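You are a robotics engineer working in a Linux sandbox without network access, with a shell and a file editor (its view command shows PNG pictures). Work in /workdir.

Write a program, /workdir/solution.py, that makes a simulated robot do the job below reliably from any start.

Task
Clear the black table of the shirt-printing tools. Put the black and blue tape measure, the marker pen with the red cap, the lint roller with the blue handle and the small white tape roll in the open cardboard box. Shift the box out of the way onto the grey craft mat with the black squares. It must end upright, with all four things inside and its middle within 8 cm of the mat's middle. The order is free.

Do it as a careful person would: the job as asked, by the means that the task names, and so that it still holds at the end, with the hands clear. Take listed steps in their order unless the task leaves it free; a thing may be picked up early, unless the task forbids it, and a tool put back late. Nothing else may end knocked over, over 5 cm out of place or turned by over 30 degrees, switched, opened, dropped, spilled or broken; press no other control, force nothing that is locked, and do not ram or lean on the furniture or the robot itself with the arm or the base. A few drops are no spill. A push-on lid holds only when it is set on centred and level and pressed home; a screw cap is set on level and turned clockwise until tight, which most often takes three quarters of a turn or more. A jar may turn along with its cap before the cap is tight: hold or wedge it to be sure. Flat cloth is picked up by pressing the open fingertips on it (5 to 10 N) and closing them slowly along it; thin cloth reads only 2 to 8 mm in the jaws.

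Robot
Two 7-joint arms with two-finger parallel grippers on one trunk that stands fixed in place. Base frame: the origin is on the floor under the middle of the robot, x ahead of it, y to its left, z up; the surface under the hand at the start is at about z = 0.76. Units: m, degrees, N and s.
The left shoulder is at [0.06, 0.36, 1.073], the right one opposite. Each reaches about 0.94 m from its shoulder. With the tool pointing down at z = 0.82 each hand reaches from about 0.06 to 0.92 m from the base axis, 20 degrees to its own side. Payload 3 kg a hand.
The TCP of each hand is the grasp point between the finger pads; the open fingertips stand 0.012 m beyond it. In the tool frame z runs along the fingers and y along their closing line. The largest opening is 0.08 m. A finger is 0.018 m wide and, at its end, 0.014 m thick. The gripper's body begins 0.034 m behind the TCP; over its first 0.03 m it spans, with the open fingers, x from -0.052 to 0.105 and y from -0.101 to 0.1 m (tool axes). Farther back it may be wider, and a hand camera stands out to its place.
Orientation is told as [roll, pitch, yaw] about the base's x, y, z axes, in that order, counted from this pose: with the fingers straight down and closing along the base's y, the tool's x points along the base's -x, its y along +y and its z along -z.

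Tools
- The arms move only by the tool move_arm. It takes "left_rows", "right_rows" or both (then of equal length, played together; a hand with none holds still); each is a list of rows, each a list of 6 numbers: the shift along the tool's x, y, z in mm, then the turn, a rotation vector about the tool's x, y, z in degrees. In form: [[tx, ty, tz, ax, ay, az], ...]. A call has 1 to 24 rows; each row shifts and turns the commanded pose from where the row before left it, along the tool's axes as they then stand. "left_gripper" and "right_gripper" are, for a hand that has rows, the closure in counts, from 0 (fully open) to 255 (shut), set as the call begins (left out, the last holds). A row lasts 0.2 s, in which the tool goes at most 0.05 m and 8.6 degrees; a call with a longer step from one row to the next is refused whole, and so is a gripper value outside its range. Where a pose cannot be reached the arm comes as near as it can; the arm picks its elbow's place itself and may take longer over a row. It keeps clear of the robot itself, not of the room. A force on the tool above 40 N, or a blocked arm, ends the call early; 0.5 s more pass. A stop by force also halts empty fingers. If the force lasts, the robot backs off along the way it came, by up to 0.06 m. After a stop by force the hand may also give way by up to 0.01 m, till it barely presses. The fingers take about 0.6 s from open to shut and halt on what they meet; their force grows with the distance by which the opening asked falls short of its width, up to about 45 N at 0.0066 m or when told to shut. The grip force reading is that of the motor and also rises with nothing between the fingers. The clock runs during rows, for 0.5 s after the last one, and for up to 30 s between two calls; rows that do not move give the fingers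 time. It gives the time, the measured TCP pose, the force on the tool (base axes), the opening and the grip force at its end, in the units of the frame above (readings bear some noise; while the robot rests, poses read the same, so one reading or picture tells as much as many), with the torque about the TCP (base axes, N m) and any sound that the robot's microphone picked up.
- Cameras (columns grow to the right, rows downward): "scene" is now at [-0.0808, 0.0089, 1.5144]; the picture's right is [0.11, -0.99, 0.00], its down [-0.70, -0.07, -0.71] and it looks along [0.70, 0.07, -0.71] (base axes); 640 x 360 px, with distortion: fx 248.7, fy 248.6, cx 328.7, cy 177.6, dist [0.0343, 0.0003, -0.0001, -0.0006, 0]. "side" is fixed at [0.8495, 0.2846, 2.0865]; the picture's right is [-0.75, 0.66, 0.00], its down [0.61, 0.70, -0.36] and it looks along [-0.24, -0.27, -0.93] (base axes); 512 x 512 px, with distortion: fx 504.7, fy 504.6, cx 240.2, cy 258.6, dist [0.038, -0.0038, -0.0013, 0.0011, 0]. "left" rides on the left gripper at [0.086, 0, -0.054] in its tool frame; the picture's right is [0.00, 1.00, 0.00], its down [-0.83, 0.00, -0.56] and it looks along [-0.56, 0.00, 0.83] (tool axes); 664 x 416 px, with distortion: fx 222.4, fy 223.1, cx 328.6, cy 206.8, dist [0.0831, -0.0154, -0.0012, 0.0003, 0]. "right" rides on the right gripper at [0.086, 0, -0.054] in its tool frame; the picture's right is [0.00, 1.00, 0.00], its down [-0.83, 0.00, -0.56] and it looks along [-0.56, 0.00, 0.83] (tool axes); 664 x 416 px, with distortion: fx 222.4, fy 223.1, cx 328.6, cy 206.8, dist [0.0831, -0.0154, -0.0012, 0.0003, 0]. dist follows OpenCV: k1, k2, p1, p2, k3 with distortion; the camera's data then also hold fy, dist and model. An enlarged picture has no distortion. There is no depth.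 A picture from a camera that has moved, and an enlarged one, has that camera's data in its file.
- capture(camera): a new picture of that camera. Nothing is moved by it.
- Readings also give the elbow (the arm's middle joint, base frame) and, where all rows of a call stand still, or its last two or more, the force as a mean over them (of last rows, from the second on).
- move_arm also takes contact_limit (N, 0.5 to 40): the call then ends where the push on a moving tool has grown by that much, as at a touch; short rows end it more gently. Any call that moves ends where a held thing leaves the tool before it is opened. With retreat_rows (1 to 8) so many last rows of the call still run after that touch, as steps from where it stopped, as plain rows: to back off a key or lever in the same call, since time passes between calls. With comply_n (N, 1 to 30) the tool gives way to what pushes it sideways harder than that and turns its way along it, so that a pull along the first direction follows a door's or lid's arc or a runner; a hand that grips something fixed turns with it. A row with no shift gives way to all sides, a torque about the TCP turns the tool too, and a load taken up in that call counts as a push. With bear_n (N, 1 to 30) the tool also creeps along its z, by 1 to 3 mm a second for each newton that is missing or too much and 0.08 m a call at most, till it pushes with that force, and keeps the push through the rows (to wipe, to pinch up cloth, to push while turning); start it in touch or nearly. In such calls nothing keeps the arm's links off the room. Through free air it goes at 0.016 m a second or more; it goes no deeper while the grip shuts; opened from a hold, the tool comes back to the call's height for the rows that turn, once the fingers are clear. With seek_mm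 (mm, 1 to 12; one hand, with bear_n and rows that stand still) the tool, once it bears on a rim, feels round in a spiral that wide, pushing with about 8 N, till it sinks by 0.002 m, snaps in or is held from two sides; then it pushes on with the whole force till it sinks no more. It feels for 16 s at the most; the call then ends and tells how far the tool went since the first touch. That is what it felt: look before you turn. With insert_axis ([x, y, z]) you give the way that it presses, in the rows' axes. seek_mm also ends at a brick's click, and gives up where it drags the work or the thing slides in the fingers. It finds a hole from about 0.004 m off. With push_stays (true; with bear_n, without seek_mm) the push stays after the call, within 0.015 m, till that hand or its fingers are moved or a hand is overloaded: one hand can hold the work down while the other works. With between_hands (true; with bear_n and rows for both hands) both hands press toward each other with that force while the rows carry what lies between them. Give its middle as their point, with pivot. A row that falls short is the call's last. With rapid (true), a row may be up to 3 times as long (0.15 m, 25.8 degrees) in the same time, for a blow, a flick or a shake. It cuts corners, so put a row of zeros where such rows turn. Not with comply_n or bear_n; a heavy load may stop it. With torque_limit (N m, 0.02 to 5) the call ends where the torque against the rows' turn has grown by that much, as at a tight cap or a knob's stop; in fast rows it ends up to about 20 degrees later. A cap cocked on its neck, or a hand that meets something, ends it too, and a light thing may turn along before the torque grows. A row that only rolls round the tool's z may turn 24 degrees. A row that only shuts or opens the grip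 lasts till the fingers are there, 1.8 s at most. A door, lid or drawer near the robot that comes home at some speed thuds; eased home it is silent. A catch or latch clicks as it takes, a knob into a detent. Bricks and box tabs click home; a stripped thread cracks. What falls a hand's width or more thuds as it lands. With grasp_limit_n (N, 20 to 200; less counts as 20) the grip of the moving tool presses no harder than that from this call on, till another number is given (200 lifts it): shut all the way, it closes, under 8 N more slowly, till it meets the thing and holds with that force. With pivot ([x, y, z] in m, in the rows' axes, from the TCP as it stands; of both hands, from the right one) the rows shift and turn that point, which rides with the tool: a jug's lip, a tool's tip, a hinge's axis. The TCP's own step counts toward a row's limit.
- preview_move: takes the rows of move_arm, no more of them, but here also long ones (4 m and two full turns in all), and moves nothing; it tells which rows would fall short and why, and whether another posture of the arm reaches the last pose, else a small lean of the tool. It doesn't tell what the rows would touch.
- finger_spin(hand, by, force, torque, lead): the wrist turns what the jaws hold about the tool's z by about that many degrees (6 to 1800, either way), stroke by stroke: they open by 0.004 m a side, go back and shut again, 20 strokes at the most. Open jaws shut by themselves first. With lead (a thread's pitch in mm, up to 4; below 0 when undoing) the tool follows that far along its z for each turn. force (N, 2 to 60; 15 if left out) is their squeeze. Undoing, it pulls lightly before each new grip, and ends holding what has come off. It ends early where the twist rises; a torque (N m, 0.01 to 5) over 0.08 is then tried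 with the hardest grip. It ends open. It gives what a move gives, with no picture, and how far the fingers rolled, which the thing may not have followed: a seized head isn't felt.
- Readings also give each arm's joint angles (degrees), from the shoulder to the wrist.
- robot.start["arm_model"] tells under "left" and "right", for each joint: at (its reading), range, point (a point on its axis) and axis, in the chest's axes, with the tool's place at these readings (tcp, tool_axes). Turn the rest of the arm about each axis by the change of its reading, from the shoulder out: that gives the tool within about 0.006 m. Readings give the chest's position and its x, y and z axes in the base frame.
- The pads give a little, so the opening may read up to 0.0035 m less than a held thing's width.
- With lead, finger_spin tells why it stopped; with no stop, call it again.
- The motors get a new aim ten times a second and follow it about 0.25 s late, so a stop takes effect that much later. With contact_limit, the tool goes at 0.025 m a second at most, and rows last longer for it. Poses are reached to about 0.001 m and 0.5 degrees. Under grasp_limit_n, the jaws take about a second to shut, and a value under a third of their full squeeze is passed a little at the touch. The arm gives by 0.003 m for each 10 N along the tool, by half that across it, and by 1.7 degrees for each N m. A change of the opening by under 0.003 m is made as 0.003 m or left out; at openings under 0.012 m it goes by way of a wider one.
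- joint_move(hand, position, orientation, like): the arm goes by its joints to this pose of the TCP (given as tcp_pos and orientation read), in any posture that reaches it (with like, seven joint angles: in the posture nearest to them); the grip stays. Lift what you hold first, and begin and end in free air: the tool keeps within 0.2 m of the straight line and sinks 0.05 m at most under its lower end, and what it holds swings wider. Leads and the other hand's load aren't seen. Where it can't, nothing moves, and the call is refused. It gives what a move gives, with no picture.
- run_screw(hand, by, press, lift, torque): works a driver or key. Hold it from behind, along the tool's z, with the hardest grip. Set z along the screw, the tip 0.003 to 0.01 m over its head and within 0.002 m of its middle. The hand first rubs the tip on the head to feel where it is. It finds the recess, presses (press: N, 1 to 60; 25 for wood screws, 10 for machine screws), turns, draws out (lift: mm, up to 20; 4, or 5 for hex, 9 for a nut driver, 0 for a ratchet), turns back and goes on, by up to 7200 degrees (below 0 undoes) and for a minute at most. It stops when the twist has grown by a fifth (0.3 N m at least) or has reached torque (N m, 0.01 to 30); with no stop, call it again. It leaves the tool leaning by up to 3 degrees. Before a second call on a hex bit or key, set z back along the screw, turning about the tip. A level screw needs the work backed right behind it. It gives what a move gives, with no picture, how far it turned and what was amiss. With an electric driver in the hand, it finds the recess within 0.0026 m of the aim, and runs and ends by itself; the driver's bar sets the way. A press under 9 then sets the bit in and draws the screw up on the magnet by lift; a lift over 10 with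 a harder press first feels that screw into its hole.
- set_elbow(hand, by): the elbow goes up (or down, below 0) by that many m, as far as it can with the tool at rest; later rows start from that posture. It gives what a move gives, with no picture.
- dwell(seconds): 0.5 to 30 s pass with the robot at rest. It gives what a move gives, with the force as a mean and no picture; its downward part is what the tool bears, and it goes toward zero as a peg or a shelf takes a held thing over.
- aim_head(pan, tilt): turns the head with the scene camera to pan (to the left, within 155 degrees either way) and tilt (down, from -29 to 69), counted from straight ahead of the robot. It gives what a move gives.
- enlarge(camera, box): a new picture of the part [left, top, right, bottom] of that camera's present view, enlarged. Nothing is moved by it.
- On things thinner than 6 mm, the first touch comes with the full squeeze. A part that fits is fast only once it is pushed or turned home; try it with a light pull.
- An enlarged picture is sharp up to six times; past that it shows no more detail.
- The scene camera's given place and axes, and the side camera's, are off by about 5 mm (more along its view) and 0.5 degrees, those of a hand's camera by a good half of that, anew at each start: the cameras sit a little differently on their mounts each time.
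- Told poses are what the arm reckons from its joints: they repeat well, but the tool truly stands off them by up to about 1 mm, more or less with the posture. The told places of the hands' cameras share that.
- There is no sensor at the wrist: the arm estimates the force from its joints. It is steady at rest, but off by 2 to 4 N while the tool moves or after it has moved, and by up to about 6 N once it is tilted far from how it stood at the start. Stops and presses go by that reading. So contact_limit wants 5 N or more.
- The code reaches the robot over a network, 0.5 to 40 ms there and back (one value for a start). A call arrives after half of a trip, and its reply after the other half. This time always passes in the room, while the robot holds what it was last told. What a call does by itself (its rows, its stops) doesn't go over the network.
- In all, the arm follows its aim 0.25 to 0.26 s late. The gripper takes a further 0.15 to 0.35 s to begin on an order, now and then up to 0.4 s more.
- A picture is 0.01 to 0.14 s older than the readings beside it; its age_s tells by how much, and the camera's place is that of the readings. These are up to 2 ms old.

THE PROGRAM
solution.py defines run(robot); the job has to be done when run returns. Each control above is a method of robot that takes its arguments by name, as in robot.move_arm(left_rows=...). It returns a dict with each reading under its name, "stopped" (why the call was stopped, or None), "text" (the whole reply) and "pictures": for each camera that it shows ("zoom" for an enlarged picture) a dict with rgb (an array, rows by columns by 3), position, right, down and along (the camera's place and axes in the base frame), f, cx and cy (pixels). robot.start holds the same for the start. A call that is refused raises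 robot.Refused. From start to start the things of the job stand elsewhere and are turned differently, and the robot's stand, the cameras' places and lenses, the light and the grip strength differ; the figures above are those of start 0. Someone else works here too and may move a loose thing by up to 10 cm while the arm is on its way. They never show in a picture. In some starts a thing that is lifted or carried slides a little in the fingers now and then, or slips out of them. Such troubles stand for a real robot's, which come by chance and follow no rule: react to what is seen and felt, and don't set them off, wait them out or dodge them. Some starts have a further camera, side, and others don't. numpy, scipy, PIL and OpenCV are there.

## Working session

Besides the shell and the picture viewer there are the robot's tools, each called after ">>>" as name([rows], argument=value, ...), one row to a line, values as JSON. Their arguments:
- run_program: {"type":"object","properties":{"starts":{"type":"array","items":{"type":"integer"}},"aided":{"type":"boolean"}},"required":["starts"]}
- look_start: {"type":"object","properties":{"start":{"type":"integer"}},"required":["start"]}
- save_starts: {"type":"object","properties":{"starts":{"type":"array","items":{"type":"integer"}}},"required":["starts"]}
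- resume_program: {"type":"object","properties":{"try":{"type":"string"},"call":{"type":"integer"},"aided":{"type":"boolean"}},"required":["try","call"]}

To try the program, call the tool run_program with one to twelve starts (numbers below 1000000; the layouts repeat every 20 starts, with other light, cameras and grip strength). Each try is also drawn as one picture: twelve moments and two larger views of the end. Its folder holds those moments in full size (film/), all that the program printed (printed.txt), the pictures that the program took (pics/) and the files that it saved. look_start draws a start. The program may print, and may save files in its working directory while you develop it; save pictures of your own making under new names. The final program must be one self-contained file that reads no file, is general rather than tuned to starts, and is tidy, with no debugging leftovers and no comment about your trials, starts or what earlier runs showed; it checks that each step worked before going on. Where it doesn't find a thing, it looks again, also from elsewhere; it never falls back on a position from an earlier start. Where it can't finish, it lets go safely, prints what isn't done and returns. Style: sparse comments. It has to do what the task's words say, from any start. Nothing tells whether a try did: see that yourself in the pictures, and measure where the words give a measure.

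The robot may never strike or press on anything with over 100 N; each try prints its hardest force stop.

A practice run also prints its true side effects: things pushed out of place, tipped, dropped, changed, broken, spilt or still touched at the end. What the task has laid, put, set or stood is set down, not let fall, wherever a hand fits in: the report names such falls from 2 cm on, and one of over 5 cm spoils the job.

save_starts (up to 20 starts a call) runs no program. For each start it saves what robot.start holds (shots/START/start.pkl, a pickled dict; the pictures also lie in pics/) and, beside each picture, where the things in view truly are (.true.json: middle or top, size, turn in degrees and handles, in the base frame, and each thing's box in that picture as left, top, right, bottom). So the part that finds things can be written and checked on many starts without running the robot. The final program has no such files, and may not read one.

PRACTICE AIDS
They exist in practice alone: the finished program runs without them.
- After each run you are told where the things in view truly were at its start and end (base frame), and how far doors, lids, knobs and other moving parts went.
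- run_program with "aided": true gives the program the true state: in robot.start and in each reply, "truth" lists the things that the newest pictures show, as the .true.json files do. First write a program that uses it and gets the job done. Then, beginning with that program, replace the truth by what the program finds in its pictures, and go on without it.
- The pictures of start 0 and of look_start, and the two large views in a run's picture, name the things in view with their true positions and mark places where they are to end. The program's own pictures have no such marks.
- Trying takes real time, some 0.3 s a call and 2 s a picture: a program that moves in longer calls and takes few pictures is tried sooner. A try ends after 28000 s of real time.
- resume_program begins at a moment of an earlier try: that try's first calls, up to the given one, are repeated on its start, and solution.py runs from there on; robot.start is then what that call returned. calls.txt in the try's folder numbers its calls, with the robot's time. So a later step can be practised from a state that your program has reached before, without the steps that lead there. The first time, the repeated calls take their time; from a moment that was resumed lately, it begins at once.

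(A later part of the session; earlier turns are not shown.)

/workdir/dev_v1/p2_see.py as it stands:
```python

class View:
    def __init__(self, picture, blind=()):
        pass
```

View /workdir/pics/m.png

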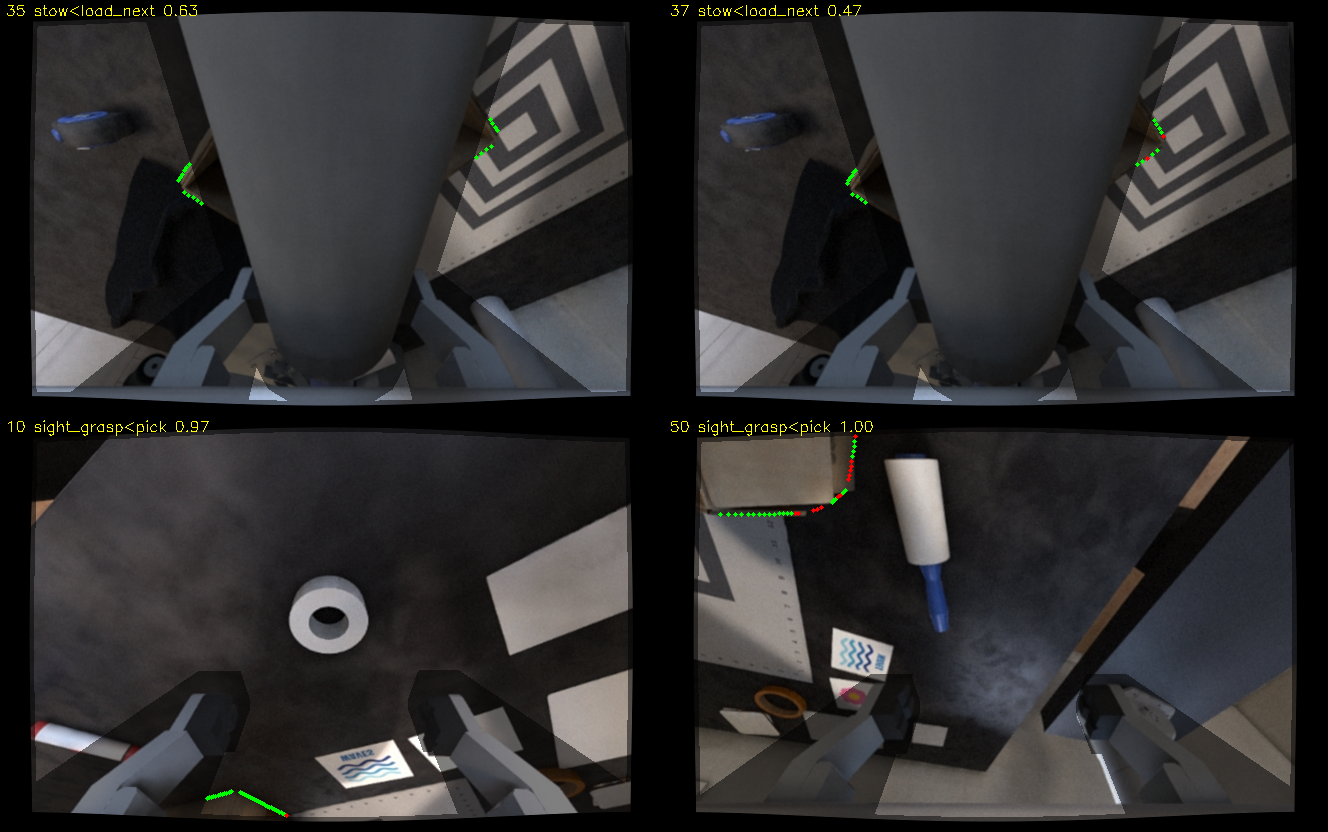

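```bash
cd /workdir && wc -l dev/p*.py
```

```text
  191 dev/p1_geo.py
  346 dev/p2_see.py
  612 dev/p3_job.py
 1149 total
```

```bash
cd /workdir && cat dev/p1_geo.py
```

```text
"""Packs four tools into the cardboard box and shifts the box onto the craft mat.

The empty box is first lifted off whatever it rests on and set down where the hands
reach into it. It is loaded there and then carried to the middle of the mat.
"""
import collections
import itertools

import cv2
import numpy as np
from scipy.optimize import least_squares, minimize
from scipy.spatial.transform import Rotation

TABLE = 0.76
BOX_HEIGHT = 0.16
RIM = TABLE + BOX_HEIGHT
FLOOR = TABLE + 0.007
# Half sizes, across and along the box.
BOX_INNER = np.array([0.091, 0.121])
BOX_WALL = np.array([0.095, 0.125])
BOX_RIM = np.array([0.0985, 0.128])
BOX_FLAPS = np.array([0.117, 0.146])
MAT_HALF = np.array([0.232, 0.311])

TOOL_DOWN = np.diag([-1.0, 1.0, -1.0])
FULL_OPENING = 0.08
TRAVEL_Z = 1.01
BOX_VIEW_Z = 1.07

RING, MARKER, ROLLER, MEASURE = 'white tape roll', 'marker pen', 'lint roller', 'tape measure'
ORDER = [RING, MARKER, ROLLER, MEASURE]
CORNERS = np.array([[1, 1], [-1, 1], [-1, -1], [1, -1]])


class GiveUp(Exception):
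    pass


def rotation(roll=0.0, pitch=0.0, yaw=0.0):
    return Rotation.from_euler('xyz', [roll, pitch, yaw], degrees=True).as_matrix()


def wrap(angle, period=360.0):
    return (angle + period / 2) % period - period / 2


def heading(vector):
    return float(np.degrees(np.arctan2(vector[1], vector[0])))


def at_height(point, z):
    return np.array([point[0], point[1], z])


def flat_distance(a, b):
    return float(np.hypot(a[0] - b[0], a[1] - b[1]))


class Pose:
    def __init__(self, position, axes):
        self.p, self.R = np.array(position, float), axes

    @classmethod
    def level(cls, position, yaw):
        return cls(position, rotation(yaw=yaw))

    @property
    def yaw(self):
        return heading(self.R[:, 0])

    @property
    def tilt(self):
        return float(np.degrees(np.arccos(min(self.R[2, 2], 1))))

    def apply(self, points):
        return np.asarray(points) @ self.R.T + self.p

    def inverse(self):
        return Pose(-self.R.T @ self.p, self.R.T)

    def __matmul__(self, other):
        return Pose(self.apply(other.p), self.R @ other.R)

    def backed_to(self, z):
        """This pose, shifted along its own upright axis to that height."""
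        return Pose(self.p + self.R[:, 2] * (z - self.p[2]) / self.R[2, 2], self.R)


# ---------------------------------------------------------------- room for the hand

# Spheres (x, y, z, radius) that fill each thing.
SPHERES = {
    RING: np.array([[0.016 * np.cos(a), 0.016 * np.sin(a), 0, 0.009] for a in np.arange(10) * np.pi / 5]),
    MARKER: np.array([[x, 0, 0, 0.009] for x in np.linspace(-0.059, 0.059, 11)]),
    ROLLER: np.array([[x, 0, 0, 0.026] for x in np.linspace(0.03, 0.082, 5)]
                     + [[x, y, 0, 0.003] for x in (0.009, 0.105) for y in (-0.023, 0.023)]
                     + [[x, 0, 0, 0.013] for x in np.linspace(-0.085, 0.0, 7)] + [[-0.099, 0, 0, 0.0105]]),
    MEASURE: np.array([[x, 0, z, 0.016] for x in (-0.02, 0, 0.02) for z in (-0.0175, 0, 0.0175)]),
}


def columns(name, pose, side=1):
    """Upright columns (x, y, z, radius) round a thing; z is their top, or with side -1 their foot."""
    radii = SPHERES[name][:, 3]
    return np.column_stack([pose.apply(SPHERES[name][:, :3]) + np.outer(side * radii, [0, 0, 1]), radii])


def hand_columns(opening):
    """Columns (x, y, foot, radius) of the upright hand about its TCP; the camera is towards -x."""
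    body = [[0, y, 0.034, 0.021] for y in np.linspace(-0.08, 0.08, 11)]
    body += [[0.011 * sx, 0.096 * sy, 0.034, 0.006] for sx, sy in CORNERS]
    block = [[0.047, y, 0.036, 0.006] for y in (-0.01, 0.01)] + [[0.033, 0, 0.036, 0.017]]
    camera = [[-0.102, y, 0.045, 0.006] for y in (-0.007, 0.007)] + [[-0.086, 0, 0.034, 0.016], [-0.05, 0, 0.06, 0.015]]
    wrist = [[0, 0, 0.1, 0.045], [0, 0.06, 0.1, 0.035]]
    fingers = [[0, s * (opening / 2 + out), foot, radius] for s in (-1, 1)
               for out, foot, radius in ((0.006, -0.012, 0.0095), (0.015, 0.008, 0.012))]
    return np.array(body + block + camera + wrist + fingers)


def outline(half, z, count):
    corners = CORNERS * half
    sides = [np.linspace(a, b, count, endpoint=False) for a, b in zip(corners, np.roll(corners, 1, 0))]
    return np.column_stack([np.vstack(sides), np.full(4 * count, z)])


def box_columns(box):
    """Columns along the walls and the flaps that hang outside them."""
    points = np.vstack([outline(BOX_WALL, BOX_HEIGHT, 24), outline(BOX_FLAPS - 0.006, BOX_HEIGHT - 0.04, 24)])
    return np.column_stack([box.apply(points), np.full(len(points), 0.007)])


def gaps(moving, frame, obstacles):
    """The level and the upright gap between each column lowered to this frame and each standing one."""
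    fixed, feet = np.vstack(obstacles), frame.apply(moving[:, :3])
    beside = np.hypot(feet[:, :1] - fixed[:, 0], feet[:, 1:2] - fixed[:, 1]) - moving[:, 3:] - fixed[:, 3]
    return beside, feet[:, 2:] - fixed[:, 2]


def clearance(moving, frame, obstacles):
    """The least gap to the standing columns; below 0 they overlap."""
    return float(np.maximum(*gaps(moving, frame, obstacles)).min()) if obstacles else np.inf


def propped_height(moving, frame, obstacles):
    """How far above this frame the standing columns stop the lowered ones."""
    if not obstacles:
        return 0.0
    beside, above = gaps(moving, frame, obstacles)
    return float(np.max(-above[beside < 0], initial=0))


def gap_beside_box(middle, obstacles):
    """The least gap between standing columns and the walls of a box that stands square at this place."""
    if not obstacles:
        return np.inf
    fixed = np.vstack(obstacles)
    return float(((np.abs(fixed[:, :2] - middle) - BOX_WALL).max(1) - fixed[:, 3]).min())


class Room:
    """Where in the box the TCP may be, for these columns turned by this angle."""

    def __init__(self, moving, angle):
        xy = moving[:, :2] @ rotation(yaw=angle)[:2, :2].T
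        low = -BOX_INNER - (xy - moving[:, 3:]).min(0)
        high = BOX_INNER - (xy + moving[:, 3:]).max(0)
        self.middle, self.play = (low + high) / 2, (high - low) / 2

    def spot(self, share):
        return self.middle + np.array(share) * np.maximum(self.play - 0.002, 0)


Hold = collections.namedtuple('Hold', 'yaw ahead up width cost')
Grasp = collections.namedtuple('Grasp', 'arm frame angles width opening gap cost')
Place = collections.namedtuple('Place', 'angle yaw room spot usual')


def holds(name, pose):
    """Ways to take a thing as it lies, such that it then fits into the box with the hand."""
    flips = (0, 180)
    if name == MARKER:
        return [Hold(pose.yaw + flip, ahead, 0.007, 0.017, abs(ahead - 0.015))
                for flip in flips for ahead in (0.015, 0.005, 0.03, 0.045)]
    if name == ROLLER:
        return [Hold(pose.yaw, 0.012, 0, 0.052, 0), Hold(pose.yaw + 180, -0.012, 0, 0.052, 0.02)]
    if name == RING:
        return [Hold(yaw, 0, 0.007, 0.05, 0) for yaw in range(-180, 180, 15)]
    if abs(pose.R[2, 1]) < 0.7:
        return [Hold(heading(pose.R[:, 1]) + 90 + flip, ahead, 0.012, 0.032, abs(ahead + 0.01))
                for flip in flips for ahead in (-0.01, 0.0)]
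    return [Hold(heading(pose.R[:, 2]) + 90 + flip, 0, 0.003, 0.067, 0) for flip in flips]
```

```bash
cd /workdir && cat dev/p2_see.py
```

```text
# ---------------------------------------------------------------- seeing

CAMERA_IN_HAND = np.array([-0.086, 0, 0.054])
WHITE, RED, BLUE, GREY, DARK = range(1, 6)


def rod(*sections, axis=0, sides=14):
    """Points round an axis; each section is a place along it and the radius there."""
    turns = np.arange(sides) * 2 * np.pi / sides
    points = [[along, radius * np.cos(turn), radius * np.sin(turn)] for along, radius in sections for turn in turns]
    return np.roll(points, axis, 1)


def block(xs, ys, zs):
    return np.array(list(itertools.product(xs, ys, zs)))


# Each thing as convex parts of one colour.
PARTS = {
    RING: [(GREY, rod((-0.009, 0.025), (0.009, 0.025), axis=2)), (WHITE, rod((0.009, 0.025), axis=2)),
           (DARK, rod((0.0091, 0.0125), axis=2))],
    MARKER: [(RED, rod((0.018, 0.009), (0.0675, 0.008))), (WHITE, rod((-0.06, 0.008), (0.017, 0.0085))),
             (RED, rod((-0.0675, 0.007), (-0.06, 0.008)))],
    ROLLER: [(WHITE, rod((0.006, 0.026), (0.107, 0.026))), (BLUE, rod((0.107, 0.018), (0.109, 0.018))),
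             (BLUE, rod((-0.02, 0.01), (0.006, 0.0145))), (BLUE, rod((-0.108, 0.009), (-0.07, 0.013), (-0.02, 0.01)))],
    MEASURE: [(DARK, np.vstack([rod((-0.0155, 0.0335), (0.0155, 0.0335), axis=1),
                                block((-0.033, 0.034), (-0.0155, 0.0155), (-0.033,))])),
              (BLUE, rod((0.0155, 0.0265), (0.019, 0.0265), axis=1)),
              (BLUE, rod((-0.0155, 0.0265), (-0.019, 0.0265), axis=1)),
              (DARK, block((-0.009, 0.01), (0.02,), (-0.02, 0.025))),
              (DARK, block((-0.02, 0.018), (-0.0192,), (-0.007, 0.007))),
              (BLUE, block((-0.008, 0.008), (-0.007, 0.007), (0.0325, 0.0385)) @ rotation(pitch=45).T)],
}
POINTS = {name: np.vstack([points for _, points in parts]) for name, parts in PARTS.items()}


def part_order(points, eye):
    """Sorts the parts of a thing from behind its middle to before it."""
    middle = points.mean(0)
    return np.linalg.norm(middle) * (1 if eye @ middle > (points @ middle).min() else -1)


def fill(canvas, pixels, value):
    cv2.fillConvexPoly(canvas, cv2.convexHull(np.int32(np.round(pixels * 16))), value, shift=4)


def grown(mask, radius):
    return cv2.dilate(mask.astype(np.uint8), np.ones((2 * radius + 1,) * 2, np.uint8)) > 0


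class View:
    """A hand camera's picture, without distortion, and where in it the hand and its load are not in the way."""

    def __init__(self, picture, arm):
        self.camera = Pose(picture['position'] + arm.frame.R @ arm.camera_shift,
                           np.column_stack([picture[key] for key in ('right', 'down', 'along')]))
        self.lens = np.array([[picture['f'], 0, picture['cx']], [0, picture['fy'], picture['cy']], [0, 0, 1]])
        distortion = np.array(picture['dist'], float)
        self.rgb = cv2.undistort(picture['rgb'].astype(np.float32), self.lens, distortion)
        self.shape = self.rgb.shape[:2]
        blank = cv2.undistort(np.ones(self.shape, np.float32), self.lens, distortion) < 0.99
        finger = [[(0, -0.012), (0.014, -0.012), (0, 0.008), (0.027, 0.008)],
                  [(0.004, 0.008), (0.027, 0.008), (0.004, 0.036), (0.045, 0.036)]]
        hand = [arm.frame.apply([[x, side * (arm.width / 2 + out), z] for out, z in part for x in (-0.01, 0.01)])
                for part in finger for side in (-1, 1)]
        load = [(arm.frame @ arm.load.pose).apply(points) for _, points in PARTS[arm.load.name]] if arm.load else []
        self.clear = ~(grown(blank | self.covered(hand), 4) | grown(self.covered(load), 16))

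    def project(self, points):
        rays = (np.asarray(points) - self.camera.p) @ self.camera.R @ self.lens.T
        return rays[..., :2] / np.maximum(rays[..., 2:], 0.004)

    def pixels_for(self, length, point):
        return int(length * self.lens[0, 0] / np.linalg.norm(point - self.camera.p))

    def on_level(self, pixel, z):
        ray = self.camera.R @ np.linalg.solve(self.lens, [*pixel, 1])
        return self.camera.p + ray * (z - self.camera.p[2]) / min(ray[2], -0.05)

    def covered(self, bodies):
        canvas = np.zeros(self.shape, np.uint8)
        for points in bodies:
            fill(canvas, self.project(points), 1)
        return canvas > 0

    def draw(self, name, pose, canvas, corner=0):
        eye = pose.inverse().apply(self.camera.p)
        for colour, points in sorted(PARTS[name], key=lambda part: part_order(part[1], eye)):
            fill(canvas, self.project(pose.apply(points)) - corner, colour)
        return canvas

    def sample(self, image, points):
        """The image's values at these rows of points; 0 where they are out of view."""
        return cv2.remap(image.astype(np.float32), self.project(points).astype(np.float32), None, cv2.INTER_LINEAR)


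def level_grid(xs, ys, z, step):
    return np.stack(np.meshgrid(np.arange(*xs, step), np.arange(*ys, step), [z], indexing='ij'), -1)[:, :, 0]


# The corners of the box's rim, of the flaps that hang outside its walls, and of its bottom.
BOX_BODY = np.vstack([outline(BOX_RIM, BOX_HEIGHT, 1), outline([0.114, 0.125], 0.068, 1),
                      outline([0.095, 0.144], 0.068, 1), outline(BOX_WALL, 0, 1)])


def box_body(box):
    return box.apply(BOX_BODY)


def box_pose(x, y, yaw, rise=0.0, roll=0.0, pitch=0.0):
    axes = rotation(roll, pitch, yaw)
    return Pose((x, y, TABLE + rise + np.abs(axes[2, :2]) @ BOX_WALL), axes)


def box_guesses(view, brown, step=0.005):
    """The x, y and yaw at which a rim best parts brown from not brown."""
    grid = level_grid((0.1, 1.25), (-0.6, 0.8), RIM, step)
    near = np.linalg.norm(grid - view.camera.p, axis=2) < 3.5 * (view.camera.p[2] - RIM)
    level = view.sample(np.clip(2 * brown - 1.6, -1, 1) * view.clear, grid) * near
    offsets, found = level_grid((-0.19, 0.191), (-0.19, 0.191), 0, step), []
    for yaw in range(-90, 90, 5):
        outside = (np.abs(offsets @ rotation(yaw=yaw))[..., :2] - BOX_RIM).max(2)
        kernel = 0.15 * (outside < 0) - np.sign(outside) * (np.abs(outside) < 0.018)
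        _, score, _, (column, row) = cv2.minMaxLoc(cv2.filter2D(level, -1, kernel, borderType=cv2.BORDER_CONSTANT))
        found.append((score, *grid[row, column, :2], yaw))
    return [guess[1:] for guess in sorted(found)[-3:]]


def box_edges(view, card, box, reach):
    """Points of the box's outline in its own frame; for each, its normal in the view, and the pixel and
    the height of the strongest step out of cardboard along that normal."""
    corners = view.project(box_body(box))
    hull = cv2.convexHull(np.float32(corners), returnPoints=False)[:, 0]
    points, normals = [], []
    for a, b in zip(hull, np.roll(hull, -1)):
        side = np.linspace(BOX_BODY[a], BOX_BODY[b], int(np.linalg.norm(BOX_BODY[a] - BOX_BODY[b]) / 0.005) + 2)[2:-2]
        dx, dy = (corners[b] - corners[a]) / np.linalg.norm(corners[b] - corners[a])
        points += list(side)
        normals += [(dy, -dx)] * len(side)
    points, normals, offsets = np.array(points), np.array(normals), np.arange(-reach - 2, reach + 2.1, 0.5)
    pixels = np.float32(view.project(box.apply(points))[:, None] + normals[:, None] * offsets[:, None])
    brown, light, clear = np.moveaxis(cv2.remap(card, pixels, None, cv2.INTER_LINEAR), 2, 0)
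    steps = (brown[:, :-8] - brown[:, 8:]) * (clear[:, :-8] * clear[:, 8:] > 0.99)
    steps += np.clip(0.15 * (light[:, :-8] - light[:, 8:]), 0, np.maximum(2 * steps, 0))
    shown = clear[:, len(offsets) // 2] > 0.99
    return points[shown], normals[shown], pixels[shown, 4 + steps[shown].argmax(1)], steps[shown].max(1)


def fit_box(view, card, start, lean=()):
    """How well the box's outline is borne out near the start, and box_pose's values there."""
    values = np.array(start, float)
    stiffness = np.array([0, 0, 0, 500, 0.4, 0.4])[:len(values)]
    for reach in (0.02, 0.012, 0.007, 0.005):
        box = box_pose(*values, *lean)
        points, normals, aims, steps = box_edges(view, card, box, view.pixels_for(reach, at_height(box.p, RIM)) + 2)
        sureness, strength = np.where(points[:, 2] > BOX_HEIGHT - 0.001, 1, 0.35), np.clip(steps - 0.2, 0, 1)

        def misfit(trial):
            return sureness * ((view.project(box_pose(*trial, *lean).apply(points)) - aims) * normals).sum(1)

        values = least_squares(lambda trial: np.r_[strength * misfit(trial), stiffness * trial], values,
                               loss='soft_l1', x_scale='jac', max_nfev=15).x
    borne = (steps > 0.3) & (np.abs(misfit(values)) < 2.5)
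    on_ends = np.argmax(np.abs(points[:, :2]) - BOX_RIM, 1) == 1
    least = min(borne[on_ends].sum(), borne[~on_ends].sum())
    return borne.sum() / max(len(borne), 1) * min(least / 12, 1) * (abs(values[3]) < 0.02 and values[0] > 0.25), [*values, *lean]


def see_box(view, expected=None):
    """The box's pose, or None. It may lean on something that lies under it."""
    red, green, blue = np.moveaxis(np.sqrt(cv2.GaussianBlur(view.rgb, (3, 3), 0.6) + 10), 2, 0)
    brown = np.minimum(red - blue - np.percentile((red - blue)[view.clear], 25), 1.6)
    card = np.float32(np.dstack([brown, green, view.clear]))
    starts = box_guesses(view, brown)
    if expected:
        lean = Rotation.from_matrix(expected.R).as_euler('xyz', degrees=True)[:2]
        fits = [fit_box(view, card, (*start, 0), lean) for start in starts + [(*expected.p[:2], expected.yaw)]]
    else:
        fits = [fit_box(view, card, (*start, 0, 0, 0)) for start in starts]
    score, values = max(fits, key=lambda fit: fit[0])
    if not expected and np.hypot(*values[4:]) < 4:
        values = fit_box(view, card, values[:4], (0, 0))[1]
    SCORES['tilted'] = score, values; SCORES['box'] = score, box_pose(*values[:2], wrap(values[2], 180), 0, *values[4:]); SCORES['card'] = card, box_pose(*values)
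    return box_pose(*values[:2], wrap(values[2], 180), 0, *values[4:]) if score > 0.65 else None


def see_mat(view, box, step=0.006):
    """The middle of the grey mat with its black squares, or None."""
    grid = level_grid((0.3, 1.4), (-0.6, 0.8), TABLE + 0.002, step)
    shown = np.float32(view.sample(view.clear & ~view.covered([box_body(box)] if box else []), grid) > 0.99)
    light = view.sample(np.log(view.rgb[..., 1] + 10) - 4.5, grid) * shown
    offsets, found = level_grid((-0.42, 0.421), (-0.42, 0.421), 0, step), []

    def total(image, kernel):
        return cv2.filter2D(image, -1, np.float32(kernel), borderType=cv2.BORDER_CONSTANT)

    for yaw in range(-45, 46, 5):
        local = np.abs(offsets @ rotation(yaw=yaw))[..., :2]
        out, beyond = local.max(2), (local - MAT_HALF).max(2)
        region = beyond < 0.025
        black = region & ((beyond > 0) | ((out < 0.145) & ((out - 0.023) % 0.048 < 0.025)))
        area = total(shown, region) + 1
        mean, share = total(light, region) / area, total(shown, black) / area
        spread = np.sqrt(np.abs((total(light ** 2, region) / area - mean ** 2 + 0.01) * (share * (1 - share) + 0.01)))
        match = (share * mean - total(light, black) / area) / spread * (area > 0.25 * region.sum())
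        _, score, _, (column, row) = cv2.minMaxLoc(match)
        found.append((score, *grid[row, column, :2]))
    score, x, y = max(found)
    SCORES['mat'] = score, x, y
    return np.array([x, y]) if score > 0.6 else None


# The ways that each thing can rest, the usual one first: its roll, the height of its middle, the span of yaws that differ.
STANCES = {RING: [(0, 0.009, 1)], MARKER: [(0, 0.009, 360)], ROLLER: [(0, 0.026, 360)],
           MEASURE: [(0, 0.033, 360), (90, 0.018, 360), (-90, 0.018, 360)]}
# The patch that gives a thing away: its colour, its place along the thing, and its inner and outer radius.
CLUES = {RING: (WHITE, 0, 0.011, 0.024), MARKER: (RED, 0.043, 0, 0.014), ROLLER: (BLUE, -0.05, 0, 0.025),
         MEASURE: (BLUE, 0, 0, 0.016)}
LEAST_CONTRAST = {WHITE: 0.45, RED: 0.3, BLUE: 0.25}
LEAST_SHARE = {RING: 0.85, MARKER: 0.6, ROLLER: 0.6, MEASURE: 1.0}
LEAST_LIKENESS = 0.73
PAD = 90


class Ground:
    """The table, or the box's floor, as far as one view shows it."""

    def __init__(self, view, box, inside, dark):
        self.view, self.box, self.inside = view, box, inside
        self.z = FLOOR if inside else TABLE
        if inside:
            self.shown = view.clear & view.covered([box.apply(outline(BOX_INNER, BOX_HEIGHT, 1))])
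        else:
            self.shown = view.clear & ~grown(view.covered([box_body(box)]), 2)
        rgb = cv2.GaussianBlur(view.rgb, (3, 3), 0.6) * (dark.mean() / dark)
        red, green, blue = np.moveaxis(np.log(rgb + (6 if inside else 15)), 2, 0)
        self.tints = {WHITE: np.maximum(np.minimum(np.minimum(red, green), blue), 0 if inside else np.log(dark.mean() + 15)),
                      RED: np.clip(np.minimum(red, red + blue - green) - green, 0.1, 0.7),
                      BLUE: np.clip(blue - (red + green) / 2, -0.2 if inside else 0.05, 0.7)}

    def bears(self, points):
        local = np.abs(self.box.inverse().apply(points)[..., :2])
        in_sight = np.linalg.norm(points - self.view.camera.p, axis=-1) < 1.9 * (self.view.camera.p[2] - self.z)
        return in_sight & (np.all(local < BOX_INNER, -1) == self.inside)

    def resting(self, stance, x, y, yaw):
        return Pose((x, y, self.z + stance[1]), rotation(stance[0], 0, yaw))

    def drawing(self, name, pose):
        """The window of the view round the thing in this pose, its colours drawn there, and the window's margin."""
        view = self.view
        pixels = view.project(pose.apply(POINTS[name]))
        margin = np.clip(view.pixels_for(0.012, pose.p), 5, 14)
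        low = np.clip(pixels.min(0) - margin, 0, np.array(view.shape[::-1]) - 2).astype(int)
        high = np.clip(pixels.max(0) + margin, low + 2, view.shape[::-1]).astype(int)
        drawn = view.draw(name, pose, np.zeros((high - low)[::-1], np.uint8), low)
        return np.s_[low[1]:high[1], low[0]:high[0]], drawn, margin

    def likeness(self, name, pose):
        """How well the colours of the thing in this pose go with those in the view; at most 1."""
        window, drawn, margin = self.drawing(name, pose)
        counted = grown(drawn, margin) & self.shown[window]
        fits = []
        for colour in {colour for colour, _ in PARTS[name]} & set(self.tints):
            part = cv2.GaussianBlur(np.float32((drawn == colour) + 0.5 * (drawn == GREY)), (5, 5), 1)
            expected, found = part[counted], self.tints[colour][window][counted]
            if expected.sum() < max(0.4 * part.sum(), 20) or expected.std() < 0.05:
                return 0.0
            contrast = np.mean((expected - expected.mean()) * found) / expected.var()
            fits.append(contrast * expected.std() / (found.std() + 1e-3) * np.clip(contrast / LEAST_CONTRAST[colour], 0, 1))
        return float(np.mean(fits) + min(fits)) / 2

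    def clues(self, name, count=5, step=0.004):
        """The places that look most like the thing's telling patch."""
        colour, _, inner, outer = CLUES[name]
        grid = level_grid((0.2, 1.15), (-0.65, 0.8), self.z + STANCES[name][0][1] + 0.006, step)
        shown = self.view.sample(self.shown, grid)
        tint = self.view.sample(self.tints[colour] * self.shown, grid)
        radius = np.linalg.norm(level_grid((-0.048, 0.05), (-0.048, 0.05), 0, step), axis=2)

        def mean(kernel):
            return cv2.filter2D(tint, -1, np.float32(kernel)) / (cv2.filter2D(shown, -1, np.float32(kernel)) + 0.01)

        rest = mean((radius > outer + 0.004) & (radius < outer + 0.02))
        if inner:
            rest = np.maximum(rest, mean(radius < inner))
        strength = (mean((radius >= inner) & (radius <= outer)) - rest) * (shown > 0.5) * self.bears(grid)
        peaks = (strength == cv2.dilate(strength, np.ones((13, 13)))) & (strength > LEAST_CONTRAST[colour] / 15)
        return list(grid[peaks][np.argsort(-strength[peaks])[:count]])

    def aligned(self, name, stance, yaw, clue, tint):
        """The x, y and yaw of the thing when it is shifted to where its telling colour is strongest near the clue."""
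        colour, along = CLUES[name][:2]
        pose = self.resting(stance, *(clue - along * rotation(yaw=yaw)[:, 0])[:2], yaw)
        (rows, cols), drawn, _ = self.drawing(name, pose)
        reach = min(self.view.pixels_for(0.045, clue), PAD)
        near = tint[rows.start + PAD - reach:rows.stop + PAD + reach, cols.start + PAD - reach:cols.stop + PAD + reach]
        shift = np.subtract(cv2.minMaxLoc(cv2.matchTemplate(near, np.float32(drawn == colour), cv2.TM_CCOEFF))[3], reach)
        return (*(pose.p + self.view.on_level(self.view.project(clue) + shift, clue[2]) - clue)[:2], yaw)

    def refined(self, name, stance, start):
        """The best likeness and pose near the start; a thing that is largely hidden or rests oddly counts for less."""
        steps = np.array([0.004, 0.004, 10])
        simplex = np.vstack([np.zeros(3), np.eye(3)]) + np.divide(start, steps)
        best = minimize(lambda x: -self.likeness(name, self.resting(stance, *(x * steps))), simplex[0], method='Nelder-Mead',
                        options={'initial_simplex': simplex, 'xatol': 0.1, 'fatol': 0.002, 'maxfev': 120})
        pose = self.resting(stance, *(best.x * steps))
        share = self.view.sample(self.shown, pose.apply([POINTS[name]])).mean()
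        trust = min(share / LEAST_SHARE[name], 1) * (1 if stance == STANCES[name][0] else 0.92)
        return -best.fun * trust * self.bears(pose.p), pose

    def find(self, name, expected):
        """The best likeness and pose of the thing on this ground; it counts for more where it is expected."""
        results, clues, tint = [(0.0, None)], self.clues(name), self.tints[CLUES[name][0]]
        if expected and self.bears(expected.p):
            clues.append(expected.apply([CLUES[name][1], 0, 0]))
        if not clues or not self.shown.any():
            return results[0]
        plain = np.median(tint[self.shown])
        tint = np.pad(np.where(self.shown, tint, plain), PAD, constant_values=plain).astype(np.float32)
        for stance in STANCES[name]:
            starts = [self.aligned(name, stance, yaw, clue, tint) for clue in clues for yaw in range(0, stance[2], 15)]
            rated = sorted((self.likeness(name, self.resting(stance, *start)), start) for start in starts)
            for start in [start for likeness, start in rated[-3:] if likeness > 0.2]:
                likeness, pose = self.refined(name, stance, start)
                results.append((likeness + 0.1 * bool(expected and np.linalg.norm(pose.p - expected.p) < 0.015), pose))
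        return max(results, key=lambda result: result[0])


def see_things(view, box, expected):
    """The poses of the things that the view shows, on the table or in the box."""
    table = view.clear & ~view.covered([box_body(box)]) & (view.rgb.max(2) < 110)
    dark = np.median(view.rgb[table], 0) + 1 if table.sum() > 5000 else np.full(3, 40.0)
    grounds = [Ground(view, box, inside, dark) for inside in (False, True)]
    seen = {}
    for name in (ROLLER, MARKER, RING, MEASURE):
        likeness, pose = max((ground.find(name, expected.get(name)) for ground in grounds), key=lambda result: result[0])
        SCORES[name] = likeness, pose
        if likeness > LEAST_LIKENESS:
            seen[name] = pose
            for ground in grounds:
                ground.shown &= ~grown(view.draw(name, pose, np.zeros(view.shape, np.uint8)), 2)
    return seen
SCORES = {}
```

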